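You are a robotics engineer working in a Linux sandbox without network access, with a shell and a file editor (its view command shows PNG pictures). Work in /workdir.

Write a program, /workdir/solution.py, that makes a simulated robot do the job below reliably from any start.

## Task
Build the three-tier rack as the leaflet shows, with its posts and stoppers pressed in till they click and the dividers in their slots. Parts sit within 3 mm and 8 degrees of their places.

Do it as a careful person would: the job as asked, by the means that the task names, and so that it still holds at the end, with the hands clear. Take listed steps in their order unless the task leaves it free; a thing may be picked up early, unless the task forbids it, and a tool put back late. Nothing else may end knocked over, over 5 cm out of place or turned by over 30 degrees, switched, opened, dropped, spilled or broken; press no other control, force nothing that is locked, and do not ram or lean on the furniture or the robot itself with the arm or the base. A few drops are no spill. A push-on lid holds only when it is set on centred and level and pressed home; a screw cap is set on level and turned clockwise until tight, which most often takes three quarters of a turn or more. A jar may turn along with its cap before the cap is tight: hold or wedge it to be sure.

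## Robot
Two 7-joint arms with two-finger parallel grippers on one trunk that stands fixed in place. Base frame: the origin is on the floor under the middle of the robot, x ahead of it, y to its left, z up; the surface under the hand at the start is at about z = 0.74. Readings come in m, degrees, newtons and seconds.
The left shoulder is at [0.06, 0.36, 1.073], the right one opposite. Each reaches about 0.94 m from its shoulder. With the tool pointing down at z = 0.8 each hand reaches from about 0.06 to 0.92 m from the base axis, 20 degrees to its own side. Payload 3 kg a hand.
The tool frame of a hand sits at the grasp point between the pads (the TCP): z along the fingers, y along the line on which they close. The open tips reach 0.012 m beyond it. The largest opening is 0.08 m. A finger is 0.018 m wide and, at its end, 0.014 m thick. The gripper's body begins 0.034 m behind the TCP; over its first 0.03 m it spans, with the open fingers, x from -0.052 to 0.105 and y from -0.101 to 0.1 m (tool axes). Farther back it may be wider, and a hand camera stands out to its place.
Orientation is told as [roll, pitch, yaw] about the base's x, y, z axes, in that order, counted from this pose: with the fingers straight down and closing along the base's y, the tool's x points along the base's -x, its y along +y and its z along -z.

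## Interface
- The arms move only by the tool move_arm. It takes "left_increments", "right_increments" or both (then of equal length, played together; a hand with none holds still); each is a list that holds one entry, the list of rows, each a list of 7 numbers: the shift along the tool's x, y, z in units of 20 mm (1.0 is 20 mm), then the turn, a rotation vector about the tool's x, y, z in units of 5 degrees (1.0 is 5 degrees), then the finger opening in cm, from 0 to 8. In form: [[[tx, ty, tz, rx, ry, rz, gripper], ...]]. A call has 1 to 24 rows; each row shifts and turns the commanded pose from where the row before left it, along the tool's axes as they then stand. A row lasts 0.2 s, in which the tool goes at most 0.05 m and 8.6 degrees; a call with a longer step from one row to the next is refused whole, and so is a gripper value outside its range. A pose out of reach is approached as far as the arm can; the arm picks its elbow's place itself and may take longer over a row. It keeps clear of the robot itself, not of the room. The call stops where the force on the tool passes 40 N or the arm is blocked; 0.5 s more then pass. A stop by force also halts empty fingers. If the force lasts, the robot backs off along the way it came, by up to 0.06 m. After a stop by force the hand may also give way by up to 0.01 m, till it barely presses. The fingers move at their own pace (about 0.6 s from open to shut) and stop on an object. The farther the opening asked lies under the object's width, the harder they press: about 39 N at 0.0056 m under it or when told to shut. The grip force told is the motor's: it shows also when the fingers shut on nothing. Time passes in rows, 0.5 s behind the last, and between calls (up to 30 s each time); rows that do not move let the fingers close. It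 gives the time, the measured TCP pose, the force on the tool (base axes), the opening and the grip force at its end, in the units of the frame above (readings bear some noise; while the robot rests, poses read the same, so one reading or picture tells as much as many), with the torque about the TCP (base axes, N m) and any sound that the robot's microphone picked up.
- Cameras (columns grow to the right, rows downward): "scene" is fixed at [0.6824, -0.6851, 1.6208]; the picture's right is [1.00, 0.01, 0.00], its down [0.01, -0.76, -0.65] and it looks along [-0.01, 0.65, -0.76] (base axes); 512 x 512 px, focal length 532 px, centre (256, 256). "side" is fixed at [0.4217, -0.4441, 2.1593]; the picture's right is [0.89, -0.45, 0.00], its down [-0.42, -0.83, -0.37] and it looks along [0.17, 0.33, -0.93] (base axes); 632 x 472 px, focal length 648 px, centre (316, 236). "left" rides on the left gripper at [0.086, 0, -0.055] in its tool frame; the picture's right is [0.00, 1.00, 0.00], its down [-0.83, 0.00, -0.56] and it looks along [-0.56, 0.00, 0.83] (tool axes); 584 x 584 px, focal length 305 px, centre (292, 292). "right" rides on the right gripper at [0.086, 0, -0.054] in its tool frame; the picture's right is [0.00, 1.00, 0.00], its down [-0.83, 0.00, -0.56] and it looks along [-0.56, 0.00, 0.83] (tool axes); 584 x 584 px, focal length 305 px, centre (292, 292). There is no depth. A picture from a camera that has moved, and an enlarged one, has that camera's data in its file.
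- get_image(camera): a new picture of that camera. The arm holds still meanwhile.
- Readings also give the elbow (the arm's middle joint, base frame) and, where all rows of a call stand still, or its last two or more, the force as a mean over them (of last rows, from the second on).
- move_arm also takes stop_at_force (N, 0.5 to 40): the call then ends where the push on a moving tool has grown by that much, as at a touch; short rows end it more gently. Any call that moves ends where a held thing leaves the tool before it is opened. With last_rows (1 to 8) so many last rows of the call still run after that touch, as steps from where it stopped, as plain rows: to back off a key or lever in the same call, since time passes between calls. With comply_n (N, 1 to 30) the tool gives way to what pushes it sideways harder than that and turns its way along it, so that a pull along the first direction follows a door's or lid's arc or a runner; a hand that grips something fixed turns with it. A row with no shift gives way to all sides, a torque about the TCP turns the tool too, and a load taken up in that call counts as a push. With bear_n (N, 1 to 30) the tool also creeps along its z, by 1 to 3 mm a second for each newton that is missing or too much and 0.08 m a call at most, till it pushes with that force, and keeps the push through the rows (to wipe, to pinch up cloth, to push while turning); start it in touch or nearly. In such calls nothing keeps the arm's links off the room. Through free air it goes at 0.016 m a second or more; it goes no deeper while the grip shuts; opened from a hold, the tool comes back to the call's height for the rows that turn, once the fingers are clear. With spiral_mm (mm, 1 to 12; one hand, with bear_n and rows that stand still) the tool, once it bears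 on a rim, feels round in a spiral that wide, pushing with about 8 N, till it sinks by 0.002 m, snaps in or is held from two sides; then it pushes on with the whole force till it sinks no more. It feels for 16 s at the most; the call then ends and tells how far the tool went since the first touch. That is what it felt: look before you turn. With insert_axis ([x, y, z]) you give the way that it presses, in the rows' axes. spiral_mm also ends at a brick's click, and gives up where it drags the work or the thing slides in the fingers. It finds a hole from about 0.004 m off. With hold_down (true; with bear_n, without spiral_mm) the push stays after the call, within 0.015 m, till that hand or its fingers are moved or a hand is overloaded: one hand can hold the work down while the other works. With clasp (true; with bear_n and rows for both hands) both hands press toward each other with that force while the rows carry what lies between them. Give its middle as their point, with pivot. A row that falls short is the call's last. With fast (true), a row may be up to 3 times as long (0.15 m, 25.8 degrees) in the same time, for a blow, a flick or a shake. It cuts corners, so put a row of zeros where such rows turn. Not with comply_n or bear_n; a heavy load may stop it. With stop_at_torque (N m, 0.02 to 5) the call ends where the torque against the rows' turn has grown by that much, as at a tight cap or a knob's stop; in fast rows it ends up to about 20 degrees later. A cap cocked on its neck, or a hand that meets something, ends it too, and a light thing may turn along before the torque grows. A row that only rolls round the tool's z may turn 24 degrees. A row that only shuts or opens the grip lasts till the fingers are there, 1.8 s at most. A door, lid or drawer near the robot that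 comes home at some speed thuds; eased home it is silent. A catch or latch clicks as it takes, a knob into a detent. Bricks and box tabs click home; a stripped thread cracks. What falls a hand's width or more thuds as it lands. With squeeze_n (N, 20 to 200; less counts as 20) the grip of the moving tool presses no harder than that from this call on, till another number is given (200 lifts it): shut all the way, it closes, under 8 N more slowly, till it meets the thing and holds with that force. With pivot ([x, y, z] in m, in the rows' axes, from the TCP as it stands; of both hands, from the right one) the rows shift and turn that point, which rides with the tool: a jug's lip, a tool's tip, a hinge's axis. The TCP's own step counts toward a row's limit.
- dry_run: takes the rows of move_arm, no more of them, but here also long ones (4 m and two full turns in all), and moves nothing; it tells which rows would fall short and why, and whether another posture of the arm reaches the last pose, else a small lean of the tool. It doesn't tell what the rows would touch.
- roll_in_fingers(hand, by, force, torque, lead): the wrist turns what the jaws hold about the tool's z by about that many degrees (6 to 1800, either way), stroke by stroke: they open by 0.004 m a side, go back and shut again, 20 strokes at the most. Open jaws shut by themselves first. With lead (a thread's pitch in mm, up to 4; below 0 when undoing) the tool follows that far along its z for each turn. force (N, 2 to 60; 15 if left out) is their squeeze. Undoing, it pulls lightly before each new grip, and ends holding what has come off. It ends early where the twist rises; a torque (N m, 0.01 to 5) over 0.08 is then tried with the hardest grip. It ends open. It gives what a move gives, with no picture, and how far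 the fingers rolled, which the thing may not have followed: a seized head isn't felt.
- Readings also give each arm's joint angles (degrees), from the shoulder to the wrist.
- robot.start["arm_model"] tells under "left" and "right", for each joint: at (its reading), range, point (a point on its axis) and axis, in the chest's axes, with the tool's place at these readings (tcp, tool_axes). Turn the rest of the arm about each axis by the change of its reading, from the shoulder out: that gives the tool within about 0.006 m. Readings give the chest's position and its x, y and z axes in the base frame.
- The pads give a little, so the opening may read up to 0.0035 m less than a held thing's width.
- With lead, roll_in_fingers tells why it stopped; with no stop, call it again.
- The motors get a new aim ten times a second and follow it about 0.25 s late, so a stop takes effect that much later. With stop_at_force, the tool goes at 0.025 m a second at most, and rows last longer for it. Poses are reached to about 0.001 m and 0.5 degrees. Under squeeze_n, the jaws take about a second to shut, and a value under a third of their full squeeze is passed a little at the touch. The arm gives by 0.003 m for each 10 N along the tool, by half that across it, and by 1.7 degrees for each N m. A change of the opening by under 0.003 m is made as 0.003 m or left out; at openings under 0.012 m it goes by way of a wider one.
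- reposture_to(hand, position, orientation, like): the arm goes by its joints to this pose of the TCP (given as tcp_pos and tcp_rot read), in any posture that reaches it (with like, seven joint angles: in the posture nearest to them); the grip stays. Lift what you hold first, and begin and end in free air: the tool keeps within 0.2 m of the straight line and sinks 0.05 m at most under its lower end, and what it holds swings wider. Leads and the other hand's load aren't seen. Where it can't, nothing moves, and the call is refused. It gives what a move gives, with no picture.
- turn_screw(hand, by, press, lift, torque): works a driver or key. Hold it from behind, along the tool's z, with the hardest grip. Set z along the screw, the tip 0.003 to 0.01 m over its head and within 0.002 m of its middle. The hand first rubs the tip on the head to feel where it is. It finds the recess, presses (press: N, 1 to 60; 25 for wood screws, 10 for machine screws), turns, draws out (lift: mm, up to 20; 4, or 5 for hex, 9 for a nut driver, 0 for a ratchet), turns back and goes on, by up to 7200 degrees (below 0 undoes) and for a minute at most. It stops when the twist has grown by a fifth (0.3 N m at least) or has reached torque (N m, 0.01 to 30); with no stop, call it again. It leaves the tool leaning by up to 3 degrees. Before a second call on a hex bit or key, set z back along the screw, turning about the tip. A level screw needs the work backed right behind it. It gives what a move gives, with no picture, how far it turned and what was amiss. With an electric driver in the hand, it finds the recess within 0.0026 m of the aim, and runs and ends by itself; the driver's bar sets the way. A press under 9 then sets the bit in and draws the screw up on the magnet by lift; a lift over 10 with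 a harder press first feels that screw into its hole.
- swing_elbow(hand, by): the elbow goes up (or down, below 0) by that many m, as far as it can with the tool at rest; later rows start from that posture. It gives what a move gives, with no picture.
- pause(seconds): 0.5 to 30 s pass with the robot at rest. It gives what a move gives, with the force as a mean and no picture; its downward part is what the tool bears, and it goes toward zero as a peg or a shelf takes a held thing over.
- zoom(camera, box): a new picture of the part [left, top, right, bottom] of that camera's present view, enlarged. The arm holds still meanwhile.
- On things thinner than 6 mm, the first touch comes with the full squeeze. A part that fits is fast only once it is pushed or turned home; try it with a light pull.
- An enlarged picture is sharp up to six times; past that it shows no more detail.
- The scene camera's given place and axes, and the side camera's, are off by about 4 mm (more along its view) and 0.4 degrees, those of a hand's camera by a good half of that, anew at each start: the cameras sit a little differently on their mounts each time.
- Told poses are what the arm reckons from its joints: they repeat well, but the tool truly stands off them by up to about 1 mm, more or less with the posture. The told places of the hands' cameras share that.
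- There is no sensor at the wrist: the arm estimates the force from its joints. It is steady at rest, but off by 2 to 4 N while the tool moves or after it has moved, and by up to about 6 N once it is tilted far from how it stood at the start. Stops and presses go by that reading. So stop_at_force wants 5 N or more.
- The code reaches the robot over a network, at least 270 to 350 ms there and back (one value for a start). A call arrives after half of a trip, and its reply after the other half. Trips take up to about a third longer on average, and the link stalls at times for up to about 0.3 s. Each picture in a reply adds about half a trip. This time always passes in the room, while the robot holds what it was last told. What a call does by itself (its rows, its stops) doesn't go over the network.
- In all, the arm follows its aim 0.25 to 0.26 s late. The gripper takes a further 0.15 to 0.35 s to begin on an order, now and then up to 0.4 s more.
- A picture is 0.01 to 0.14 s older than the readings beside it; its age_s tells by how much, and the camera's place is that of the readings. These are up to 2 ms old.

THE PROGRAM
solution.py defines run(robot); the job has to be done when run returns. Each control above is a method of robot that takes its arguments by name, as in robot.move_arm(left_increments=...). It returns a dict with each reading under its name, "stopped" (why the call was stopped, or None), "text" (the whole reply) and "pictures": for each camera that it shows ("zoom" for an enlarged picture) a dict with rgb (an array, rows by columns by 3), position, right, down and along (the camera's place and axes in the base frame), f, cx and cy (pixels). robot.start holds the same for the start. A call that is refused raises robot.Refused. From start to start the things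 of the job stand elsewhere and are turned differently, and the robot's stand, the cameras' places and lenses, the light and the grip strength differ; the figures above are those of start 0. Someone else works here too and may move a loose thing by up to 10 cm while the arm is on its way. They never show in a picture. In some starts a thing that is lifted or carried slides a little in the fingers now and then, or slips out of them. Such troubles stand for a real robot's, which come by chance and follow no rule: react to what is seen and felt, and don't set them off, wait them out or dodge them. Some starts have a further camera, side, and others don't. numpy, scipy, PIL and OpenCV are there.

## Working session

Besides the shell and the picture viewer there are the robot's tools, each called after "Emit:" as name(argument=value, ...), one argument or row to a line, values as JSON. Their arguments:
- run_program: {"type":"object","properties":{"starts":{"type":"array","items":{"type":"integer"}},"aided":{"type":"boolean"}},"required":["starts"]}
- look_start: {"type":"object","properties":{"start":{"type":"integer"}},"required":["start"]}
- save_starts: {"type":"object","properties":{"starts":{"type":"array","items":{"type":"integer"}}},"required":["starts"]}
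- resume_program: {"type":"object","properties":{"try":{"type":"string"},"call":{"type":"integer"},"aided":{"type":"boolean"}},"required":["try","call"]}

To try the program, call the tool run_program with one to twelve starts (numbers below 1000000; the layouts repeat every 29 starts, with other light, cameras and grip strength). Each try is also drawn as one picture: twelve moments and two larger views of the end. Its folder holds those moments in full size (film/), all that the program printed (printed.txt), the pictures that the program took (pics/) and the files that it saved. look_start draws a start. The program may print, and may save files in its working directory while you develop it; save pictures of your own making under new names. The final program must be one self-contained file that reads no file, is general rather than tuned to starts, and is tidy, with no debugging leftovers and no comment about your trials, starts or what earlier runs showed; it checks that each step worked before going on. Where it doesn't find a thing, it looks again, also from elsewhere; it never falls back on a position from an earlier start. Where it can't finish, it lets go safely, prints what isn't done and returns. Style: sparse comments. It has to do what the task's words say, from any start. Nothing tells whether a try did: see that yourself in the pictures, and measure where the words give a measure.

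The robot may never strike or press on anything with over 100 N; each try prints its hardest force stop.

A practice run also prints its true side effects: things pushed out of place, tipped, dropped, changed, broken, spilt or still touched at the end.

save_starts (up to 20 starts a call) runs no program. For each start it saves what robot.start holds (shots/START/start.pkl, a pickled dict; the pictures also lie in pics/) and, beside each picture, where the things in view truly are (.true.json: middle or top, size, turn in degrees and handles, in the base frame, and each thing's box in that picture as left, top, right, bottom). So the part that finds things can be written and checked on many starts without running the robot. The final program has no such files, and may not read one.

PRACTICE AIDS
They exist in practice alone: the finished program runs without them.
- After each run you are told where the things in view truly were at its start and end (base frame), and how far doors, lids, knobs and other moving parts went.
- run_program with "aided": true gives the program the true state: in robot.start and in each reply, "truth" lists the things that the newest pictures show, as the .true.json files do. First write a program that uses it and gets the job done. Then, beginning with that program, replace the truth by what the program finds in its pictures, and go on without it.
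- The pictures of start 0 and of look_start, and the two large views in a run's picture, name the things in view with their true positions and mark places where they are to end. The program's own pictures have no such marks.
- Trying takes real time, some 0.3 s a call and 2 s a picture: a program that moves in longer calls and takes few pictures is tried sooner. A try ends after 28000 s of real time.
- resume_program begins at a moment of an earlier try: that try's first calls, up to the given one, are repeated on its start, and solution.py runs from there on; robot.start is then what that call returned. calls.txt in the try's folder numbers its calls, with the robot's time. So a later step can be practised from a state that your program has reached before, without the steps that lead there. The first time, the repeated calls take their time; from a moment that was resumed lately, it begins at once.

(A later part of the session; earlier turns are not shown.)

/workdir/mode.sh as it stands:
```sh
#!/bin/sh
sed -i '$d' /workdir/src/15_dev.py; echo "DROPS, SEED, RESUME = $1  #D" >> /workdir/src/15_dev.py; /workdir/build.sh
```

```bash
cd /workdir; grep -v '^      t' runs/038_start178/log.txt | grep -v 'confirm white\|confirm .* tray' | cut -c1-170 | sed -n '1,/TROUBLE/p' | tail -n 30;  grep -v '^      t' runs/038_start178/log.txt | grep -A12 TROUBLE | cut -c1-170; ./mode.sh "{}, 0, '/workdir/runs/037_start177'"
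```

```text
resumed /workdir/runs/037_start178/trouble0469.pkl 469.4
search [ 0.7473 -0.0729] {'tray': 0, 'post': 1, 'divider': 0, 'stopper': 0}
   rack moved [-4.5, -7.8, -0.0, -0.0, -0.1, -2.2]
   stray post 1397 [ 0.7563 -0.0672  0.7797] [144.0, 164.0, 88.0] 0.92 [ 0.7569 -0.0633  0.7618] lean 90
   stray post 679 [0.8854 0.2121 0.8428] [80.0, 80.0, 80.0] 0.32 [0.8914 0.2241 0.8343] lean 115
   stray post 33 [ 0.7497 -0.0337  0.8093] [76.0, 4.0, 8.0] 0.36 [ 0.7599 -0.0299  0.7883] lean 90
   stray post 30 [ 0.7927 -0.086   0.8351] [4.0, 72.0, 16.0] 0.18 [ 0.7887 -0.086   0.8473] lean 99
   stray post 30 [ 0.8509 -0.256   0.7976] [20.0, 28.0, 32.0] 0.06 [ 0.8462 -0.2529  0.7906] lean 143
   picture v001_search
   found white post [ 0.7569 -0.0633  0.7618] lean 90
   picture v002_review
   confirm yellow divider 0.80 moved [0.0, 0.0, 0.7] lean 0 turn 0.0
   confirm yellow divider 0.90 moved [0.3, -0.1, 0.6] lean 0 turn -0.0
give room white post None
work free white post 11 [(9.8, [-14.1, 14.1]), (9.8, [-19.3, 5.2]), (9.8, [-17.3, 10.0]), (9.9, [-29.0, 7.8]), (10.1, [-26.0, 15.0]), (10.1, [-10.0, 17.3]), (10.1, [-20.0
pick yellow divider at [ 0.7421 -0.0861  0.7733] right cost 0.13 (0.7421 -0.0861 0.7853 -1.2 -0.0 0.0)
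   confirm yellow divider 0.94 moved [-0.9, 0.9, 0.0] lean 0 turn -0.1
   picture v003_at_divider
   grip (0.7412 -0.0852 0.7853 -1.3 -0.0 0.0) 0.020 cost 0.17
   aim (0.6189 -0.2937 0.7807 0.5 0.0 0.0) 0.0
   confirm yellow divider 0.35 moved [0.4, -1.3, 0.0] lean 0 turn -2.0
   picture v004_at_divider
search [ 0.6187 -0.2937] {'tray': 0, 'post': 0, 'divider': 1, 'stopper': 0}
   confirm yellow divider 0.96 moved [0.1, -0.0, -0.4] lean 0 turn -0.0
   confirm yellow divider 0.92 moved [-0.2, 0.1, -0.5] lean 0 turn -0.0
   stray divider 660 [ 0.619  -0.2963  0.7774] [124.0, 8.0, 40.0] 0.95 [ 0.6195 -0.2957  0.7685] lean 4
   picture v005_search
   found yellow divider [ 0.6195 -0.2957  0.7685] lean 4
TROUBLE the yellow divider is not where it was 
TROUBLE the yellow divider is not where it was 
   picture v006_review
   confirm lavender tray 0.91 moved [-0.8, 0.2, -0.1] lean 0 turn -0.2
   confirm pink tray 0.84 moved [0.0, 0.1, -0.1] lean 0 turn 0.0
   confirm teal tray 0.92 moved [0.1, -0.1, -0.2] lean 0 turn -0.0
   confirm yellow divider 0.84 moved [-0.1, -0.1, -0.1] lean 0 turn 0.0
   confirm yellow divider 0.89 moved [-0.0, -0.0, -0.2] lean 0 turn 0.1
   confirm white post 0.87 moved [-0.1, 0.1, 0.0] lean 0 turn 0.0
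   confirm white post 0.87 moved [-0.0, 0.2, -0.0] lean 0 turn -0.0
   confirm white post 0.93 moved [0.1, 0.1, -0.0] lean 0 turn -0.0
   confirm white post 0.92 moved [-0.0, 0.1, 0.1] lean 0 turn 0.0
   confirm white post 0.82 moved [-0.1, 0.2, 0.0] lean 0 turn 0.0
   confirm white post 0.89 moved [0.1, 0.2, -0.1] lean 0 turn -0.0
2452 solution.py
```

Emit:
resume_program(
  try="037_start177",
  call=248,
)

```text
start 177: the program ran to its end; ended at 1196 s after 298 calls; force stops 0; side effects: none; picture: runs/039_start177/film.png
truly, at the start (base frame, m): lavender rack tray middle [0.753, -0.121, 0.769], turned 81.0 degrees; pink rack tray middle [0.769, 0.137, 0.769], turned -90.0 degrees; teal rack tray middle [0.773, -0.393, 0.769], turned -90.0 degrees; yellow divider middle [0.61, -0.317, 0.769], turned -90.0 degrees; yellow divider middle [0.61, -0.369, 0.769], turned -90.0 degrees; yellow divider middle [0.61, -0.421, 0.769], turned -90.0 degrees; yellow divider middle [0.609, -0.473, 0.769], turned -90.0 degrees; white rack post middle [0.576, 0.229, 0.796], turned 180.0 degrees; white rack post middle [0.576, 0.177, 0.796], turned 180.0 degrees; white rack post middle [0.576, 0.125, 0.796], turned 180.0 degrees; white rack post middle [0.575, 0.073, 0.796], turned 180.0 degrees; white rack post middle [0.631, 0.228, 0.796], turned 180.0 degrees; white rack post middle [0.631, 0.176, 0.796], turned 180.0 degrees; white rack post middle [0.631, 0.124, 0.796], turned 180.0 degrees; white rack post middle [0.63, 0.072, 0.796], turned 180.0 degrees; white corner stopper middle [0.583, -0.005, 0.76], turned 146.0 degrees
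truly, at the end (base frame, m): lavender rack tray middle [0.755, -0.121, 0.769], turned 81.0 degrees; pink rack tray middle [0.755, -0.121, 0.874], turned -100.0 degrees; teal rack tray middle [0.754, -0.121, 0.979], turned -100.0 degrees; yellow divider middle [0.749, -0.152, 0.773], turned -99.0 degrees; yellow divider middle [0.759, -0.09, 0.773], turned -100.0 degrees; yellow divider middle [0.749, -0.151, 0.983], turned -100.0 degrees; yellow divider middle [0.759, -0.09, 0.983], turned -99.0 degrees; white rack post middle [0.703, -0.012, 0.821], turned -177.0 degrees; white rack post middle [0.67, -0.207, 0.926], turned -173.0 degrees; white rack post middle [0.806, -0.23, 0.926], turned -173.0 degrees; white rack post middle [0.807, -0.23, 0.821], turned -170.0 degrees; white rack post middle [0.703, -0.011, 0.926], turned -178.0 degrees; white rack post middle [0.839, -0.034, 0.926], turned 121.0 degrees; white rack post middle [0.671, -0.207, 0.821], turned -173.0 degrees; white rack post middle [0.839, -0.034, 0.821], turned 137.0 degrees; white corner stopper middle [0.838, -0.035, 1.002], turned 153.0 degrees
Trying again, as the white post has slid down to its pin.
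Trying again, as the yellow divider slipped out.
The rack is built.
```

```bash
cd /workdir; ./mode.sh "{}, 0, ''"; grep -n '^DROPS' solution.py; ls runs | tail -n 3
```

```text
2452 solution.py
231:DROPS, SEED, RESUME = {}, 0, ''  #D
037_start189
038_start178
039_start177
```

Emit:
run_program(
  starts=[190,191,192,193,194,195,196,197,198,199,200,201],
)

```text
start 190: the program ran to its end; ended at 1198 s after 610 calls; force stops 0; side effects: none; picture: runs/040_start190/film.png
truly, at the start (base frame, m): lavender rack tray middle [0.747, -0.047, 0.769], turned -89.0 degrees; pink rack tray middle [0.789, 0.228, 0.769], turned 89.0 degrees; teal rack tray middle [0.801, -0.325, 0.769], turned 85.0 degrees; yellow divider middle [0.632, -0.239, 0.769], turned -89.0 degrees; yellow divider middle [0.632, -0.291, 0.769], turned -89.0 degrees; yellow divider middle [0.633, -0.343, 0.769], turned -89.0 degrees; yellow divider middle [0.634, -0.395, 0.769], turned -89.0 degrees; white rack post middle [0.587, 0.306, 0.796], turned -179.0 degrees; white rack post middle [0.588, 0.254, 0.796], turned -179.0 degrees; white rack post middle [0.589, 0.202, 0.796], turned -179.0 degrees; white rack post middle [0.589, 0.15, 0.796], turned -179.0 degrees; white rack post middle [0.642, 0.306, 0.796], turned -179.0 degrees; white rack post middle [0.643, 0.254, 0.796], turned -179.0 degrees; white rack post middle [0.644, 0.202, 0.796], turned -179.0 degrees; white rack post middle [0.644, 0.15, 0.796], turned -179.0 degrees; white corner stopper middle [0.549, 0.038, 0.753], turned 155.0 degrees
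truly, at the end (base frame, m): lavender rack tray middle [0.751, -0.047, 0.769], turned -89.0 degrees; pink rack tray middle [0.751, -0.046, 0.874], turned 91.0 degrees; teal rack tray middle [0.751, -0.046, 0.979], turned 91.0 degrees; yellow divider middle [0.751, -0.078, 0.773], turned -89.0 degrees; yellow divider middle [0.75, -0.016, 0.773], turned -89.0 degrees; yellow divider middle [0.752, -0.077, 0.983], turned -89.0 degrees; yellow divider middle [0.75, -0.015, 0.983], turned 91.0 degrees; white rack post middle [0.684, -0.148, 0.821], turned -159.0 degrees; white rack post middle [0.818, 0.054, 0.926], turned -73.0 degrees; white rack post middle [0.684, -0.147, 0.926], turned -161.0 degrees; white rack post middle [0.822, -0.144, 0.821], turned -178.0 degrees; white rack post middle [0.817, 0.054, 0.821], turned -150.0 degrees; white rack post middle [0.679, 0.05, 0.821], turned -178.0 degrees; white rack post middle [0.68, 0.051, 0.926], turned -179.0 degrees; white rack post middle [0.822, -0.144, 0.926], turned 149.0 degrees; white corner stopper middle [0.818, 0.055, 1.002], turned 116.0 degrees
Trying again, as the white stopper does not lie as it seemed.
Trying again, as the white stopper does not go into its place.
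The rack is built.

start 191: the program ran to its end; ended at 1524 s after 680 calls; force stops 0; side effects: none; picture: runs/040_start191/film.png
truly, at the start (base frame, m): lavender rack tray middle [0.703, -0.024, 0.769], turned -92.0 degrees; pink rack tray middle [0.851, 0.275, 0.769], turned 5.0 degrees; teal rack tray middle [0.843, -0.384, 0.769], turned 15.0 degrees; yellow divider middle [0.636, -0.243, 0.769], turned -89.0 degrees; yellow divider middle [0.636, -0.295, 0.769], turned -89.0 degrees; yellow divider middle [0.637, -0.347, 0.769], turned -89.0 degrees; yellow divider middle [0.637, -0.399, 0.769], turned -89.0 degrees; white rack post middle [0.593, 0.302, 0.796], turned -179.0 degrees; white rack post middle [0.594, 0.25, 0.796], turned -179.0 degrees; white rack post middle [0.594, 0.198, 0.796], turned -179.0 degrees; white rack post middle [0.595, 0.146, 0.796], turned -179.0 degrees; white rack post middle [0.648, 0.302, 0.796], turned -179.0 degrees; white rack post middle [0.649, 0.25, 0.796], turned -179.0 degrees; white rack post middle [0.649, 0.198, 0.796], turned -179.0 degrees; white rack post middle [0.65, 0.146, 0.796], turned -179.0 degrees; white corner stopper middle [0.859, 0.033, 0.76], turned 75.0 degrees
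truly, at the end (base frame, m): lavender rack tray middle [0.759, 0.039, 0.769], turned -93.0 degrees; pink rack tray middle [0.759, 0.039, 0.874], turned -93.0 degrees; teal rack tray middle [0.758, 0.039, 0.979], turned 87.0 degrees; yellow divider middle [0.757, 0.009, 0.773], turned -93.0 degrees; yellow divider middle [0.761, 0.071, 0.773], turned -93.0 degrees; yellow divider middle [0.757, 0.008, 0.983], turned 87.0 degrees; yellow divider middle [0.76, 0.07, 0.983], turned 87.0 degrees; white rack post middle [0.833, 0.135, 0.821], turned 178.0 degrees; white rack post middle [0.832, 0.134, 0.926], turned 119.0 degrees; white rack post middle [0.694, 0.141, 0.926], turned -179.0 degrees; white rack post middle [0.823, -0.063, 0.926], turned 163.0 degrees; white rack post middle [0.686, -0.056, 0.821], turned 178.0 degrees; white rack post middle [0.695, 0.141, 0.821], turned 178.0 degrees; white rack post middle [0.685, -0.057, 0.926], turned 176.0 degrees; white rack post middle [0.823, -0.063, 0.821], turned 177.0 degrees; white corner stopper middle [0.694, 0.141, 1.002], turned 107.0 degrees
Trying again, as the yellow divider slipped out.
Trying again, as the white post slipped out.
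Trying again, as the teal tray slipped out.
Trying again, as the yellow divider slipped out.
The rack is built.

start 192: the program ran to its end; ended at 1189 s after 561 calls; force stops 0; side effects: none; picture: runs/040_start192/film.png
truly, at the start (base frame, m): lavender rack tray middle [0.813, -0.052, 0.769], turned 13.0 degrees; pink rack tray middle [0.837, 0.183, 0.769], turned -91.0 degrees; teal rack tray middle [0.837, -0.347, 0.769], turned -91.0 degrees; yellow divider middle [0.675, -0.269, 0.769], turned -91.0 degrees; yellow divider middle [0.674, -0.321, 0.769], turned -91.0 degrees; yellow divider middle [0.673, -0.373, 0.769], turned -91.0 degrees; yellow divider middle [0.673, -0.425, 0.769], turned -91.0 degrees; white rack post middle [0.646, 0.276, 0.796], turned 179.0 degrees; white rack post middle [0.645, 0.224, 0.796], turned 179.0 degrees; white rack post middle [0.644, 0.172, 0.796], turned 179.0 degrees; white rack post middle [0.643, 0.12, 0.796], turned 179.0 degrees; white rack post middle [0.701, 0.275, 0.796], turned 179.0 degrees; white rack post middle [0.7, 0.223, 0.796], turned 179.0 degrees; white rack post middle [0.699, 0.171, 0.796], turned 179.0 degrees; white rack post middle [0.698, 0.119, 0.796], turned 179.0 degrees; white corner stopper middle [0.581, -0.132, 0.75], turned -173.0 degrees
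truly, at the end (base frame, m): lavender rack tray middle [0.759, -0.063, 0.769], turned 81.0 degrees; pink rack tray middle [0.759, -0.063, 0.874], turned -99.0 degrees; teal rack tray middle [0.76, -0.062, 0.979], turned -99.0 degrees; yellow divider middle [0.754, -0.095, 0.773], turned -99.0 degrees; yellow divider middle [0.763, -0.033, 0.773], turned -99.0 degrees; yellow divider middle [0.755, -0.093, 0.983], turned -98.0 degrees; yellow divider middle [0.764, -0.032, 0.983], turned 81.0 degrees; white rack post middle [0.842, 0.024, 0.821], turned -161.0 degrees; white rack post middle [0.706, 0.045, 0.821], turned 171.0 degrees; white rack post middle [0.676, -0.15, 0.926], turned -158.0 degrees; white rack post middle [0.812, -0.172, 0.821], turned 170.0 degrees; white rack post middle [0.676, -0.151, 0.821], turned 171.0 degrees; white rack post middle [0.842, 0.025, 0.926], turned -85.0 degrees; white rack post middle [0.706, 0.046, 0.926], turned 171.0 degrees; white rack post middle [0.812, -0.171, 0.926], turned 157.0 degrees; white corner stopper middle [0.676, -0.15, 1.002], turned -20.0 degrees
Trying again, as the lavender tray slipped out.
Trying again, as the yellow divider slipped out.
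The rack is built.

start 193: the program ran to its end; ended at 3466 s after 1231 calls; force stops 0; side effects: rack stopper2 on the floor; picture: runs/040_start193/film.png
truly, at the start (base frame, m): lavender rack tray middle [0.74, 0.04, 0.769], turned -120.0 degrees; pink rack tray middle [0.785, 0.326, 0.769], turned 80.0 degrees; teal rack tray middle [0.79, -0.265, 0.769], turned -90.0 degrees; yellow divider middle [0.627, -0.19, 0.769], turned -90.0 degrees; yellow divider middle [0.627, -0.242, 0.769], turned -90.0 degrees; yellow divider middle [0.627, -0.294, 0.769], turned -90.0 degrees; yellow divider middle [0.627, -0.346, 0.769], turned -90.0 degrees; white rack post middle [0.59, 0.355, 0.796], turned 180.0 degrees; white rack post middle [0.59, 0.303, 0.796], turned 180.0 degrees; white rack post middle [0.59, 0.251, 0.796], turned 180.0 degrees; white rack post middle [0.59, 0.199, 0.796], turned 180.0 degrees; white rack post middle [0.645, 0.355, 0.796], turned 180.0 degrees; white rack post middle [0.645, 0.303, 0.796], turned 180.0 degrees; white rack post middle [0.645, 0.251, 0.796], turned 180.0 degrees; white rack post middle [0.645, 0.199, 0.796], turned 180.0 degrees; white corner stopper middle [0.523, -0.097, 0.751], turned 178.0 degrees
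truly, at the end (base frame, m): lavender rack tray middle [0.741, 0.036, 0.769], turned -120.0 degrees; pink rack tray middle [0.742, 0.036, 0.874], turned 60.0 degrees; teal rack tray middle [0.742, 0.036, 0.979], turned -120.0 degrees; yellow divider middle [0.756, 0.063, 0.773], turned -120.0 degrees; yellow divider middle [0.725, 0.009, 0.773], turned -120.0 degrees; yellow divider middle [0.757, 0.062, 0.983], turned 60.0 degrees; yellow divider middle [0.726, 0.009, 0.983], turned 60.0 degrees; white rack post middle [0.851, 0.087, 0.926], turned -75.0 degrees; white rack post middle [0.731, 0.156, 0.926], turned 179.0 degrees; white rack post middle [0.752, -0.084, 0.821], turned -178.0 degrees; white rack post middle [0.85, 0.088, 0.821], turned 49.0 degrees; white rack post middle [0.632, -0.015, 0.821], turned 178.0 degrees; white rack post middle [0.752, -0.084, 0.926], turned -136.0 degrees; white rack post middle [0.632, -0.015, 0.926], turned -180.0 degrees; white corner stopper middle [0.731, 0.156, 1.002], turned -34.0 degrees; white corner stopper middle [0.752, -0.085, 1.002], turned 50.0 degrees
Trying again, as the fingers missed the white stopper.
Trying again, as the white stopper is not where it was.
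Trying again, as the white post slipped out.
Trying again, as the white post slipped out.
Trying again, as the white stopper slipped out.
The rack is not finished, as a stopper is not to be found. Still missing: a stopper on the teal tray.

start 194: the program ran to its end; ended at 1554 s after 670 calls; force stops 0; side effects: none; picture: runs/040_start194/film.png
truly, at the start (base frame, m): lavender rack tray middle [0.803, 0.065, 0.769], turned -89.0 degrees; pink rack tray middle [0.898, 0.376, 0.769], turned 178.0 degrees; teal rack tray middle [0.854, -0.199, 0.769], turned -89.0 degrees; yellow divider middle [0.689, -0.127, 0.769], turned -89.0 degrees; yellow divider middle [0.691, -0.179, 0.769], turned -89.0 degrees; yellow divider middle [0.692, -0.231, 0.769], turned -89.0 degrees; yellow divider middle [0.693, -0.283, 0.769], turned -89.0 degrees; white rack post middle [0.641, 0.417, 0.796], turned -179.0 degrees; white rack post middle [0.642, 0.365, 0.796], turned -179.0 degrees; white rack post middle [0.643, 0.313, 0.796], turned -179.0 degrees; white rack post middle [0.644, 0.261, 0.796], turned -179.0 degrees; white rack post middle [0.696, 0.418, 0.796], turned -179.0 degrees; white rack post middle [0.697, 0.366, 0.796], turned -179.0 degrees; white rack post middle [0.698, 0.314, 0.796], turned -179.0 degrees; white rack post middle [0.699, 0.262, 0.796], turned -179.0 degrees; white corner stopper middle [0.649, 0.215, 0.76], turned -105.0 degrees
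truly, at the end (base frame, m): lavender rack tray middle [0.805, 0.065, 0.769], turned -89.0 degrees; pink rack tray middle [0.805, 0.065, 0.874], turned 91.0 degrees; teal rack tray middle [0.805, 0.065, 0.979], turned -89.0 degrees; yellow divider middle [0.805, 0.034, 0.773], turned -89.0 degrees; yellow divider middle [0.804, 0.096, 0.773], turned -89.0 degrees; yellow divider middle [0.805, 0.034, 0.983], turned 91.0 degrees; yellow divider middle [0.805, 0.096, 0.983], turned 91.0 degrees; white rack post middle [0.738, -0.035, 0.821], turned -177.0 degrees; white rack post middle [0.734, 0.163, 0.821], turned -178.0 degrees; white rack post middle [0.872, 0.165, 0.926], turned -148.0 degrees; white rack post middle [0.876, -0.032, 0.821], turned 150.0 degrees; white rack post middle [0.872, 0.166, 0.821], turned 62.0 degrees; white rack post middle [0.875, -0.033, 0.926], turned -134.0 degrees; white rack post middle [0.737, -0.035, 0.926], turned -178.0 degrees; white rack post middle [0.734, 0.163, 0.926], turned -178.0 degrees; white corner stopper middle [0.872, 0.165, 1.002], turned 116.0 degrees
Trying again, as the white stopper does not lie as it seemed.
Trying again, as no stopper can be brought to its place.
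Trying again, as the white stopper does not lie as it seemed.
The rack is built.

start 195: the program ran to its end; ended at 1072 s after 527 calls; force stops 0; side effects: none; picture: runs/040_start195/film.png
truly, at the start (base frame, m): lavender rack tray middle [0.876, -0.106, 0.769], turned 170.0 degrees; pink rack tray middle [0.883, 0.215, 0.769], turned -90.0 degrees; teal rack tray middle [0.928, -0.371, 0.769], turned -175.0 degrees; yellow divider middle [0.727, -0.24, 0.769], turned -90.0 degrees; yellow divider middle [0.727, -0.292, 0.769], turned -90.0 degrees; yellow divider middle [0.727, -0.344, 0.769], turned -90.0 degrees; yellow divider middle [0.727, -0.396, 0.769], turned -90.0 degrees; white rack post middle [0.69, 0.305, 0.796], turned 180.0 degrees; white rack post middle [0.69, 0.253, 0.796], turned 180.0 degrees; white rack post middle [0.69, 0.201, 0.796], turned 180.0 degrees; white rack post middle [0.69, 0.149, 0.796], turned 180.0 degrees; white rack post middle [0.745, 0.305, 0.796], turned 180.0 degrees; white rack post middle [0.745, 0.253, 0.796], turned 180.0 degrees; white rack post middle [0.745, 0.201, 0.796], turned 180.0 degrees; white rack post middle [0.745, 0.149, 0.796], turned 180.0 degrees; white corner stopper middle [0.735, 0.115, 0.76], turned -6.0 degrees
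truly, at the end (base frame, m): lavender rack tray middle [0.803, -0.05, 0.769], turned -90.0 degrees; pink rack tray middle [0.803, -0.051, 0.874], turned -90.0 degrees; teal rack tray middle [0.804, -0.052, 0.979], turned -90.0 degrees; yellow divider middle [0.802, -0.081, 0.773], turned -90.0 degrees; yellow divider middle [0.803, -0.019, 0.773], turned -90.0 degrees; yellow divider middle [0.804, -0.083, 0.983], turned -90.0 degrees; yellow divider middle [0.804, -0.021, 0.983], turned 90.0 degrees; white rack post middle [0.872, 0.048, 0.821], turned -152.0 degrees; white rack post middle [0.873, 0.048, 0.926], turned -166.0 degrees; white rack post middle [0.872, -0.15, 0.926], turned 178.0 degrees; white rack post middle [0.871, -0.15, 0.821], turned 135.0 degrees; white rack post middle [0.733, -0.149, 0.821], turned 178.0 degrees; white rack post middle [0.734, 0.049, 0.821], turned 179.0 degrees; white rack post middle [0.734, -0.15, 0.926], turned -167.0 degrees; white rack post middle [0.735, 0.048, 0.926], turned 180.0 degrees; white corner stopper middle [0.872, -0.151, 1.002], turned -122.0 degrees
The rack is built.

start 196: the program ran to its end; ended at 1038 s after 480 calls; force stops 0; side effects: none; picture: runs/040_start196/film.png
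truly, at the start (base frame, m): lavender rack tray middle [0.745, -0.15, 0.769], turned -90.0 degrees; pink rack tray middle [0.783, 0.115, 0.769], turned -90.0 degrees; teal rack tray middle [0.828, -0.475, 0.769], turned -172.0 degrees; yellow divider middle [0.627, -0.34, 0.769], turned -90.0 degrees; yellow divider middle [0.627, -0.392, 0.769], turned -90.0 degrees; yellow divider middle [0.627, -0.444, 0.769], turned -90.0 degrees; yellow divider middle [0.627, -0.496, 0.769], turned -90.0 degrees; white rack post middle [0.59, 0.205, 0.796], turned 180.0 degrees; white rack post middle [0.59, 0.153, 0.796], turned 180.0 degrees; white rack post middle [0.59, 0.101, 0.796], turned 180.0 degrees; white rack post middle [0.59, 0.049, 0.796], turned 180.0 degrees; white rack post middle [0.645, 0.205, 0.796], turned 180.0 degrees; white rack post middle [0.645, 0.153, 0.796], turned 180.0 degrees; white rack post middle [0.645, 0.101, 0.796], turned 180.0 degrees; white rack post middle [0.645, 0.049, 0.796], turned 180.0 degrees; white corner stopper middle [0.894, -0.142, 0.75], turned -30.0 degrees
truly, at the end (base frame, m): lavender rack tray middle [0.75, -0.15, 0.769], turned -89.0 degrees; pink rack tray middle [0.751, -0.15, 0.874], turned -89.0 degrees; teal rack tray middle [0.751, -0.149, 0.979], turned -89.0 degrees; yellow divider middle [0.75, -0.18, 0.773], turned -89.0 degrees; yellow divider middle [0.75, -0.118, 0.773], turned -89.0 degrees; yellow divider middle [0.752, -0.18, 0.983], turned -90.0 degrees; yellow divider middle [0.751, -0.118, 0.983], turned -89.0 degrees; white rack post middle [0.819, -0.05, 0.926], turned 121.0 degrees; white rack post middle [0.683, -0.25, 0.926], turned -179.0 degrees; white rack post middle [0.821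, -0.248, 0.926], turned -179.0 degrees; white rack post middle [0.682, -0.249, 0.821], turned -178.0 degrees; white rack post middle [0.68, -0.051, 0.821], turned 178.0 degrees; white rack post middle [0.681, -0.052, 0.926], turned -175.0 degrees; white rack post middle [0.818, -0.05, 0.821], turned 151.0 degrees; white rack post middle [0.82, -0.248, 0.821], turned 168.0 degrees; white corner stopper middle [0.681, -0.051, 1.002], turned 121.0 degrees
The rack is built.

start 197: the program ran to its end; ended at 1126 s after 520 calls; force stops 0; side effects: none; picture: runs/040_start197/film.png
truly, at the start (base frame, m): lavender rack tray middle [0.745, -0.05, 0.769], turned -90.0 degrees; pink rack tray middle [0.783, 0.215, 0.769], turned -90.0 degrees; teal rack tray middle [0.79, -0.315, 0.769], turned -90.0 degrees; yellow divider middle [0.627, -0.24, 0.769], turned -90.0 degrees; yellow divider middle [0.627, -0.292, 0.769], turned -90.0 degrees; yellow divider middle [0.627, -0.344, 0.769], turned -90.0 degrees; yellow divider middle [0.627, -0.396, 0.769], turned -90.0 degrees; white rack post middle [0.59, 0.305, 0.796], turned 180.0 degrees; white rack post middle [0.59, 0.253, 0.796], turned 180.0 degrees; white rack post middle [0.59, 0.201, 0.796], turned 180.0 degrees; white rack post middle [0.59, 0.149, 0.796], turned 180.0 degrees; white rack post middle [0.645, 0.305, 0.796], turned 180.0 degrees; white rack post middle [0.645, 0.253, 0.796], turned 180.0 degrees; white rack post middle [0.645, 0.201, 0.796], turned 180.0 degrees; white rack post middle [0.645, 0.149, 0.796], turned 180.0 degrees; white corner stopper middle [0.562, 0.103, 0.76], turned 8.0 degrees
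truly, at the end (base frame, m): lavender rack tray middle [0.747, -0.05, 0.769], turned -89.0 degrees; pink rack tray middle [0.747, -0.051, 0.874], turned -90.0 degrees; teal rack tray middle [0.748, -0.052, 0.979], turned -90.0 degrees; yellow divider middle [0.747, -0.082, 0.773], turned -89.0 degrees; yellow divider middle [0.747, -0.019, 0.773], turned -89.0 degrees; yellow divider middle [0.748, -0.082, 0.983], turned -89.0 degrees; yellow divider middle [0.748, -0.02, 0.983], turned -90.0 degrees; white rack post middle [0.815, 0.049, 0.821], turned 123.0 degrees; white rack post middle [0.816, 0.049, 0.926], turned -75.0 degrees; white rack post middle [0.679, -0.151, 0.926], turned -162.0 degrees; white rack post middle [0.817, -0.149, 0.821], turned 179.0 degrees; white rack post middle [0.679, -0.15, 0.821], turned 180.0 degrees; white rack post middle [0.677, 0.048, 0.821], turned -179.0 degrees; white rack post middle [0.678, 0.047, 0.926], turned -179.0 degrees; white rack post middle [0.817, -0.149, 0.926], turned 153.0 degrees; white corner stopper middle [0.678, 0.047, 1.002], turned 118.0 degrees
The rack is built.

start 198: the program ran to its end; ended at 1157 s after 551 calls; force stops 0; side effects: none; picture: runs/040_start198/film.png
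truly, at the start (base frame, m): lavender rack tray middle [0.732, -0.048, 0.769], turned -88.0 degrees; pink rack tray middle [0.795, 0.267, 0.769], turned 177.0 degrees; teal rack tray middle [0.785, -0.311, 0.769], turned -88.0 degrees; yellow divider middle [0.62, -0.241, 0.769], turned -88.0 degrees; yellow divider middle [0.621, -0.293, 0.769], turned -88.0 degrees; yellow divider middle [0.623, -0.345, 0.769], turned -88.0 degrees; yellow divider middle [0.624, -0.397, 0.769], turned -88.0 degrees; white rack post middle [0.567, 0.303, 0.796], turned -178.0 degrees; white rack post middle [0.569, 0.251, 0.796], turned -178.0 degrees; white rack post middle [0.57, 0.199, 0.796], turned -178.0 degrees; white rack post middle [0.572, 0.147, 0.796], turned -178.0 degrees; white rack post middle [0.622, 0.304, 0.796], turned -178.0 degrees; white rack post middle [0.624, 0.252, 0.796], turned -178.0 degrees; white rack post middle [0.625, 0.2, 0.796], turned -178.0 degrees; white rack post middle [0.627, 0.148, 0.796], turned -178.0 degrees; white corner stopper middle [0.544, -0.214, 0.76], turned -172.0 degrees
truly, at the end (base frame, m): lavender rack tray middle [0.733, -0.047, 0.769], turned -89.0 degrees; pink rack tray middle [0.733, -0.047, 0.874], turned 91.0 degrees; teal rack tray middle [0.734, -0.048, 0.979], turned -89.0 degrees; yellow divider middle [0.733, -0.078, 0.773], turned -89.0 degrees; yellow divider middle [0.731, -0.016, 0.773], turned -89.0 degrees; yellow divider middle [0.735, -0.079, 0.983], turned -89.0 degrees; yellow divider middle [0.733, -0.017, 0.983], turned -89.0 degrees; white rack post middle [0.666, -0.148, 0.821], turned -135.0 degrees; white rack post middle [0.661, 0.05, 0.821], turned -177.0 degrees; white rack post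 middle [0.662, 0.05, 0.926], turned 180.0 degrees; white rack post middle [0.804, -0.144, 0.821], turned -178.0 degrees; white rack post middle [0.799, 0.054, 0.821], turned -100.0 degrees; white rack post middle [0.8, 0.053, 0.926], turned -147.0 degrees; white rack post middle [0.666, -0.148, 0.926], turned -161.0 degrees; white rack post middle [0.804, -0.145, 0.926], turned 168.0 degrees; white corner stopper middle [0.662, 0.05, 1.002], turned 28.0 degrees
Trying again, as the white stopper is not where it was.
Trying again, as the yellow divider slipped out.
The rack is built.

start 199: the program ran to its end; ended at 1190 s after 553 calls; force stops 0; side effects: none; picture: runs/040_start199/film.png
truly, at the start (base frame, m): lavender rack tray middle [0.734, -0.043, 0.769], turned -91.0 degrees; pink rack tray middle [0.793, 0.291, 0.769], turned 1.0 degrees; teal rack tray middle [0.774, -0.309, 0.769], turned -91.0 degrees; yellow divider middle [0.613, -0.231, 0.769], turned -91.0 degrees; yellow divider middle [0.612, -0.283, 0.769], turned -91.0 degrees; yellow divider middle [0.611, -0.335, 0.769], turned -91.0 degrees; yellow divider middle [0.61, -0.387, 0.769], turned -91.0 degrees; white rack post middle [0.585, 0.314, 0.796], turned 179.0 degrees; white rack post middle [0.584, 0.262, 0.796], turned 179.0 degrees; white rack post middle [0.583, 0.21, 0.796], turned 179.0 degrees; white rack post middle [0.582, 0.158, 0.796], turned 179.0 degrees; white rack post middle [0.64, 0.313, 0.796], turned 179.0 degrees; white rack post middle [0.639, 0.261, 0.796], turned 179.0 degrees; white rack post middle [0.638, 0.209, 0.796], turned 179.0 degrees; white rack post middle [0.637, 0.157, 0.796], turned 179.0 degrees; white corner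 stopper middle [0.543, -0.189, 0.76], turned 75.0 degrees
truly, at the end (base frame, m): lavender rack tray middle [0.727, 0.023, 0.769], turned -91.0 degrees; pink rack tray middle [0.727, 0.023, 0.874], turned 89.0 degrees; teal rack tray middle [0.727, 0.023, 0.979], turned -91.0 degrees; yellow divider middle [0.726, -0.007, 0.773], turned -91.0 degrees; yellow divider middle [0.728, 0.055, 0.773], turned 89.0 degrees; yellow divider middle [0.727, -0.008, 0.983], turned -91.0 degrees; yellow divider middle [0.728, 0.054, 0.983], turned 89.0 degrees; white rack post middle [0.656, -0.074, 0.821], turned 179.0 degrees; white rack post middle [0.66, 0.124, 0.821], turned 178.0 degrees; white rack post middle [0.66, 0.124, 0.926], turned 177.0 degrees; white rack post middle [0.794, -0.077, 0.926], turned 177.0 degrees; white rack post middle [0.798, 0.121, 0.821], turned -168.0 degrees; white rack post middle [0.798, 0.121, 0.926], turned -169.0 degrees; white rack post middle [0.656, -0.074, 0.926], turned -178.0 degrees; white rack post middle [0.794, -0.077, 0.821], turned 179.0 degrees; white corner stopper middle [0.794, -0.077, 1.002], turned -111.0 degrees
Trying again, as the lavender tray is not where it was.
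The rack is built.

start 200: the program ran to its end; ended at 931 s after 467 calls; force stops 0; side effects: none; picture: runs/040_start200/film.png
truly, at the start (base frame, m): lavender rack tray middle [0.748, -0.003, 0.769], turned 162.0 degrees; pink rack tray middle [0.768, 0.274, 0.769], turned -90.0 degrees; teal rack tray middle [0.776, -0.308, 0.769], turned 98.0 degrees; yellow divider middle [0.61, -0.18, 0.769], turned -90.0 degrees; yellow divider middle [0.61, -0.232, 0.769], turned -90.0 degrees; yellow divider middle [0.61, -0.284, 0.769], turned -90.0 degrees; yellow divider middle [0.61, -0.336, 0.769], turned -90.0 degrees; white rack post middle [0.575, 0.365, 0.796], turned 180.0 degrees; white rack post middle [0.575, 0.313, 0.796], turned 180.0 degrees; white rack post middle [0.575, 0.261, 0.796], turned 180.0 degrees; white rack post middle [0.575, 0.209, 0.796], turned 180.0 degrees; white rack post middle [0.63, 0.365, 0.796], turned 180.0 degrees; white rack post middle [0.63, 0.313, 0.796], turned 180.0 degrees; white rack post middle [0.63, 0.261, 0.796], turned 180.0 degrees; white rack post middle [0.63, 0.209, 0.796], turned 180.0 degrees; white corner stopper middle [0.574, 0.04, 0.767], turned 126.0 degrees
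truly, at the end (base frame, m): lavender rack tray middle [0.689, 0.009, 0.769], turned 89.0 degrees; pink rack tray middle [0.69, 0.009, 0.874], turned -91.0 degrees; teal rack tray middle [0.69, 0.009, 0.979], turned 89.0 degrees; yellow divider middle [0.688, -0.022, 0.773], turned -91.0 degrees; yellow divider middle [0.689, 0.04, 0.773], turned -90.0 degrees; yellow divider middle [0.69, -0.021, 0.983], turned -91.0 degrees; yellow divider middle [0.691, 0.041, 0.983], turned -91.0 degrees; white rack post middle [0.619, -0.089, 0.821], turned -180.0 degrees; white rack post middle [0.758, -0.09, 0.926], turned -91.0 degrees; white rack post middle [0.62, -0.089, 0.926], turned 177.0 degrees; white rack post middle [0.757, -0.09, 0.821], turned -178.0 degrees; white rack post middle [0.759, 0.108, 0.821], turned 178.0 degrees; white rack post middle [0.621, 0.109, 0.821], turned 178.0 degrees; white rack post middle [0.76, 0.108, 0.926], turned 179.0 degrees; white rack post middle [0.622, 0.109, 0.926], turned 178.0 degrees; white corner stopper middle [0.62, -0.089, 1.002], turned 125.0 degrees
The rack is built.

start 201: the program ran to its end; ended at 1206 s after 571 calls; force stops 0; side effects: none; picture: runs/040_start201/film.png
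truly, at the start (base frame, m): lavender rack tray middle [0.821, 0.002, 0.769], turned -18.0 degrees; pink rack tray middle [0.842, 0.272, 0.769], turned -93.0 degrees; teal rack tray middle [0.824, -0.258, 0.769], turned -93.0 degrees; yellow divider middle [0.665, -0.175, 0.769], turned -93.0 degrees; yellow divider middle [0.663, -0.227, 0.769], turned -93.0 degrees; yellow divider middle [0.66, -0.279, 0.769], turned -93.0 degrees; yellow divider middle [0.658, -0.331, 0.769], turned -93.0 degrees; white rack post middle [0.653, 0.371, 0.796], turned 177.0 degrees; white rack post middle [0.651, 0.319, 0.796], turned 177.0 degrees; white rack post middle [0.648, 0.267, 0.796], turned 177.0 degrees; white rack post middle [0.646, 0.215, 0.796], turned 177.0 degrees; white rack post middle [0.708, 0.368, 0.796], turned 177.0 degrees; white rack post middle [0.706, 0.316, 0.796], turned 177.0 degrees; white rack post middle [0.703, 0.264, 0.796], turned 177.0 degrees; white rack post middle [0.701, 0.212, 0.796], turned 177.0 degrees; white corner stopper middle [0.607, -0.094, 0.76], turned 97.0 degrees
truly, at the end (base frame, m): lavender rack tray middle [0.748, 0.012, 0.769], turned -92.0 degrees; pink rack tray middle [0.748, 0.013, 0.874], turned -92.0 degrees; teal rack tray middle [0.748, 0.013, 0.979], turned -92.0 degrees; yellow divider middle [0.747, -0.018, 0.773], turned -92.0 degrees; yellow divider middle [0.749, 0.044, 0.773], turned 88.0 degrees; yellow divider middle [0.747, -0.018, 0.983], turned -92.0 degrees; yellow divider middle [0.749, 0.045, 0.983], turned 88.0 degrees; white rack post middle [0.675, -0.084, 0.821], turned 173.0 degrees; white rack post middle [0.683, 0.114, 0.821], turned 174.0 degrees; white rack post middle [0.675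, -0.083, 0.926], turned 173.0 degrees; white rack post middle [0.813, -0.089, 0.821], turned 167.0 degrees; white rack post middle [0.821, 0.108, 0.821], turned 175.0 degrees; white rack post middle [0.813, -0.089, 0.926], turned -172.0 degrees; white rack post middle [0.821, 0.109, 0.926], turned -156.0 degrees; white rack post middle [0.683, 0.115, 0.926], turned 174.0 degrees; white corner stopper middle [0.684, 0.115, 1.002], turned 80.0 degrees
Trying again, as the white post slipped out.
The rack is built.
```

```bash
cd /workdir; cp -r src bak/src_f; L=runs/040_start193/log.txt; n=$(grep -n 'stopper slipped' $L | head -1 | cut -d: -f1); sed -n "$((n-28)),$((n+1))p" $L | cut -c1-200; echo; grep -v '^      t' $L | grep -B8 'missed the white\|stopper is not where' | grep -v 'stray\|picture' | cut -c1-170
```

```text
      t2194 r (0.7309 -0.1869 1.1338 120.0 -0.2 -36.1) err [-0.2, 0.5, -0.1] [-0.0, -0.1, -0.1] F [1.2, -1.1, -0.3] w 0.0799 q [3, 38, 2, 57, 32, 100, -113] elbow  
   inspect [('white stopper', 35, 0.94), ('teal tray', 354, 0.91)] held [-0.6, 0.2, -0.5, 0.0, 0.3, 0.2] tier [1.1, 0.3, 0.0, -0.0, 0.0, 0.1] drift [-0.3, 1.0, -0.4, 0.2, -0.0, 0.1] [-0.4, 0.4, 0.9, -
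   picture v094_insp_stopper
      t2196 l (0.6308 -0.0159 1.0337 -120.3 0.2 89.2) err [-0.2, -0.1, 0.1] [0.1, 0.0, -0.1] F [1.1, -4.9, 1.1] w 0.0205 q [52, 48, -1, 75, -77, 107, -55]   
      t2199 l (0.6309 -0.0162 1.0161 -120.4 0.1 89.2) err [-0.1, -0.4, 6.5] [0.0, -0.0, -0.1] F [2.2, -4.5, 2.4] w 0.0205 q [52, 49, -1, 75, -76, 107, -54] {'stop_at_force': 7} stopped in row 10 (left
   down to 1.5 mm, aside [-0.2, -0.4]
      t2202 l (0.6310 -0.0163 1.0161 -120.3 0.1 89.2) err [0.1, -0.1, 13.6] [0.1, -0.0, -0.0] F [2.8, -4.6, 2.9] w 0.0205 q [53, 49, -1, 75, -76, 107, -54] {'stop_at_force': 16} stopped in row 9 (left
      t2205 l (0.6311 -0.0163 1.0140 -120.3 0.7 89.4) err [0.1, 0.0, 16.3] [0.0, 0.5, 0.2] F [1.7, -4.6, 1.5] w 0.0205 q [53, 50, -1, 74, -76, 107, -53] {'stop_at_force': 24} stopped in row 14 (left h
   pressed to -0.5 mm, clicked True
      t2207 l (0.6310 -0.0164 1.0139 -120.3 0.1 89.6) err [-0.1, -0.1, -0.1] [-0.0, -0.5, 0.2] F [2.1, -4.1, 1.1] w 0.0356 q [53, 50, -1, 74, -76, 107, -54]   
      t2208 l (0.6312 -0.0162 1.0588 -120.3 0.2 89.5) err [0.1, 0.1, -0.2] [-0.0, -0.3, 0.1] F [1.3, -5.1, 1.4] w 0.0356 q [53, 46, -2, 75, -77, 108, -57]   
STEP stopper teal [0.8515 0.087  0.9851]
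relay stopper 432 [1.6, 1.6, 1.7, 1.8, 1.8, 1.8, 1.8, 1.9] 5.0
pick white stopper at [ 0.6701 -0.1536  0.7596] right cost 5.05 (0.6642 -0.1530 0.7622 84.1 0.0 0.0)
      t2236 l (0.6096 0.4091 1.0960 -33.4 -0.1 0.7) err [1.0, 1.0, 0.1] [-0.2, -0.2, 0.4] F [-1.3, -1.1, -0.9] w 0.0356 q [0, 0, -5, 115, 0, 66, -38]   
      t2238 l (0.6012 0.5706 1.1101 0.0 -0.1 0.1) err [1.2, 0.6, 0.1] [0.0, -0.1, 0.1] F [-1.8, -0.9, 0.7] w 0.0356 q [-8, 4, -13, 107, 1, 68, -22]   
      t2241 r (0.6642 -0.1528 0.8069 84.1 -0.1 -0.2) err [0.0, 0.2, -0.3] [-0.0, -0.1, -0.2] F [1.5, 0.3, -1.9] w 0.0799 q [30, 38, -12, 106, 12, 37, -73]   
   confirm white stopper 0.88 moved [-0.6, 0.0, 0.0] lean 91 turn 1.0
   picture v095_at_stopper
   grip (0.6635 -0.1531 0.7622 85.1 0.0 0.0) 0.044 cost 5.12
      t2243 r (0.6640 -0.1522 0.8042 84.2 -0.1 -0.2) err [-0.2, 0.7, 0.1] [0.1, -0.1, -0.1] F [1.7, 0.5, -1.6] w 0.0439 q [30, 38, -11, 106, 12, 36, -73]   
      t2245 r (0.6639 -0.1521 0.8041 85.0 -0.1 -0.2) err [0.4, 1.0, -0.1] [-0.1, -0.1, -0.2] F [1.7, 0.2, -2.1] w 0.0439 q [30, 38, -11, 106, 12, 36, -74]   
      t2246 r (0.6641 -0.1530 0.7949 85.0 0.2 0.2) err [0.6, 0.1, -0.3] [-0.1, 0.2, 0.2] F [0.6, -1.1, -1.9] w 0.0439 q [30, 39, -11, 106, 12, 36, -74]   
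      t2248 r (0.6642 -0.1532 0.7625 85.0 0.1 0.1) err [0.7, -0.1, 0.3] [-0.1, 0.1, 0.1] F [1.7, 0.2, 1.3] w 0.0439 q [29, 43, -10, 104, 12, 33, -74] {'stop_at_force': 10}  
      t2250 r (0.6642 -0.1531 0.7626 85.0 0.1 0.1) err [0.4, 0.0, 0.3] [-0.1, 0.1, 0.1] F [1.7, 0.2, 1.1] w 0.0326 q [29, 43, -10, 104, 12, 33, -74]   
      t2252 r (0.6639 -0.1534 0.7923 85.0 0.1 0.2) err [-0.0, -0.3, -0.1] [-0.1, 0.0, 0.1] F [0.1, 0.5, -0.1] w 0.0326 q [29, 40, -10, 106, 11, 36, -73]   
   aim (0.7333 -0.2962 0.7639 160.0 -1.0 0.0) 4.1
      t2255 r (0.7336 -0.2960 0.7885 160.2 -1.2 0.1) err [0.3, 0.2, -0.4] [0.2, -0.2, 0.1] F [0.9, -0.2, 1.4] w 0.0167 q [3, 45, 3, 96, -1, 39, -154]  stopped in row 13 (right hand): the held thing le
TROUBLE the white stopper slipped out 
      t2257 r (0.7335 -0.2961 0.7885 160.2 -1.2 0.1) err [-0.1, -0.1, 0.0] [0.0, 0.0, 0.0] F [0.9, -0.2, 1.5] w 0.0439 q [3, 44, 3, 96, -1, 38, -154]   

    white stopper [ 0.6693 -0.1574  0.7597] lean 90 head 174.3
    white stopper [ 0.5234 -0.1032  0.7505] lean 90 head 87.9
site 0.87 [8] 0.99 [0.7407 0.0395]
relay stopper 320 [2.1, 2.2, 2.3, 2.4, 3.0, 3.1, 3.2, 3.2] 11.1
pick white stopper at [ 0.5587 -0.03    0.7595] left cost 11.05 (0.5536 -0.0246 0.7621 1.6 0.0 0.0)
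   confirm white stopper 0.88 moved [0.2, 0.1, -0.2] lean 91 turn 1.0
   grip (0.5537 -0.0246 0.7619 2.6 0.0 0.0) 0.046 cost 11.11
TROUBLE the fingers missed the white stopper 
--
search [ 0.7797 -0.4984] {'tray': 0, 'post': 0, 'divider': 0, 'stopper': 1}
TROUBLE the white stopper is not where it was 
```

```bash
cd /workdir; for s in 190 194; do echo == $s; grep -v '^      t' runs/040_start$s/log.txt | grep -v 'stray\|picture\|watch' | grep -B14 -A9 'does not go\|no stopper can' | cut -c1-150; done
```

```text
== 190
   inspect [('white stopper', 29, 1.0), ('teal tray', 118, 0.9)] held [-0.2, -0.0, 2.1, 0.1, 0.1, 0.5] tier [0.0, 1.5, 0.0, -0.0, 0.0, 0.1] drift [-0.
   down to 14.4 mm, aside [0.1, 0.2]
   down to 14.6 mm, aside [-1.3, -0.0]
   down to 14.3 mm, aside [1.5, 0.2]
   inspect [('white stopper', 30, 0.93), ('teal tray', 112, 0.72)] held [-0.3, 0.0, 0.7, 0.0, 1.5, 0.1] tier [-0.3, -0.1, 0.0, -0.0, -0.0, -0.0] drift
   down to 13.7 mm, aside [-0.1, 0.3]
   down to 14.2 mm, aside [0.2, 1.5]
   down to 13.6 mm, aside [-0.7, -1.5]
   inspect [('white stopper', 29, 0.97), ('teal tray', 127, 0.72)] held [0.6, 0.0, -0.2, -0.1, 0.7, 0.0] tier [-0.5, 0.3, 0.0, -0.0, -0.0, 0.2] drift 
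   down to 14.0 mm, aside [0.0, -0.5]
   down to 15.3 mm, aside [0.0, 3.6]
   down to 13.4 mm, aside [0.4, -3.2]
   down to 14.8 mm, aside [-2.0, -0.1]
   down to 14.7 mm, aside [1.9, 0.8]
TROUBLE the white stopper does not go into its place 
STEP stopper teal [ 0.8212 -0.1441  0.9852]
   draw in inf False
   aim (0.6794 -0.1422 1.0153 122.2 0.4 44.2) 0.6
   inspect [('white stopper', 62, 0.92), ('teal tray', 262, 0.84)] held [1.5, 0.0, 0.5, 1.2, -17.0, -0.4] tier [0.8, -1.9, 0.0, 0.0, 0.0, -0.4] drift 
   inspect [('white stopper', 43, 0.74), ('teal tray', 252, 0.94)] held [0.4, -0.0, -0.3, 1.1, -3.0, 2.4] tier [-0.8, 0.6, 0.0, 0.0, -0.0, -0.0] drift
   inspect [('white stopper', 31, 0.94), ('teal tray', 244, 0.94)] held [-0.3, 0.1, 1.0, -0.3, 2.1, -0.7] tier [0.2, -0.5, 0.0, 0.0, -0.0, 0.0] drift 
   down to 1.4 mm, aside [0.1, -0.2]
   pressed to 0.0 mm, clicked True
STEP stopper teal [ 0.8223 -0.1444  0.9852]
== 194
   grip (0.7628 0.3536 0.7629 -80.2 0.0 0.0) 0.033 cost 8.62
   aim (0.7624 0.3539 0.7630 -80.0 0.0 -1.3) 8.2
   confirm white stopper 0.87 moved [0.2, -0.3, -0.4] lean 92 turn 0.1
relay stopper 432 [3.9, 4.0, 4.1, 4.1, 4.2, 4.2, 4.2, 4.3] 9.0
pick white stopper at [0.7626 0.3536 0.7606] left cost 9.01 (0.7626 0.3536 0.7632 -79.9 0.0 0.0)
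   confirm white stopper 0.86 moved [0.0, -0.2, -0.2] lean 91 turn -0.2
   grip (0.7626 0.3533 0.7629 -80.1 0.0 0.0) 0.033 cost 8.63
   aim (0.7625 0.3537 0.7640 -80.0 0.0 -1.2) 8.2
   confirm white stopper 0.86 moved [0.2, -0.2, -0.3] lean 92 turn 0.2
give room white stopper None
work free white stopper 100 [(0.1, [19.3, 5.2]), (0.1, [14.1, 14.1]), (0.1, [10.0, 17.3]), (0.1, [20.0, 0.0]), (0.1, [5.2, 19.3]), (0.1, [19.3, -5.2])
   drag left (0.7626 0.3537 0.7838 -30.0 0.0 0.0) [19.3, 5.2, 0.0]
search [0.7817 0.3575] {'tray': 0, 'post': 0, 'divider': 0, 'stopper': 1}
   found white stopper [0.7708 0.3545 0.7603] lean 90
TROUBLE no stopper can be brought to its place 
STEP stopper teal [ 0.8735 -0.0327  0.9849]
relay stopper 432 [3.9, 4.0, 4.1, 4.1, 4.2, 4.2, 4.2, 4.3] 9.5
pick white stopper at [0.7708 0.3545 0.7603] left cost 9.49 (0.7698 0.3604 0.7629 10.4 0.0 0.0)
   confirm white stopper 0.87 moved [0.5, 0.1, -0.5] lean 90 turn -0.1
   grip (0.7703 0.3604 0.7624 10.3 0.0 0.0) 0.044 cost 9.10
   aim (0.7612 0.3597 0.7638 10.0 -0.0 0.0) 8.1
   confirm white stopper 0.87 moved [0.6, -0.4, -1.0] lean 89 turn -0.8
pick white stopper at [0.763  0.3535 0.76  ] left cost 4.43 (0.7641 0.3471 0.7652 -80.8 0.0 22.0)
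   confirm white stopper 0.88 moved [-0.3, 0.1, 0.0] lean 91 turn 0.7
```

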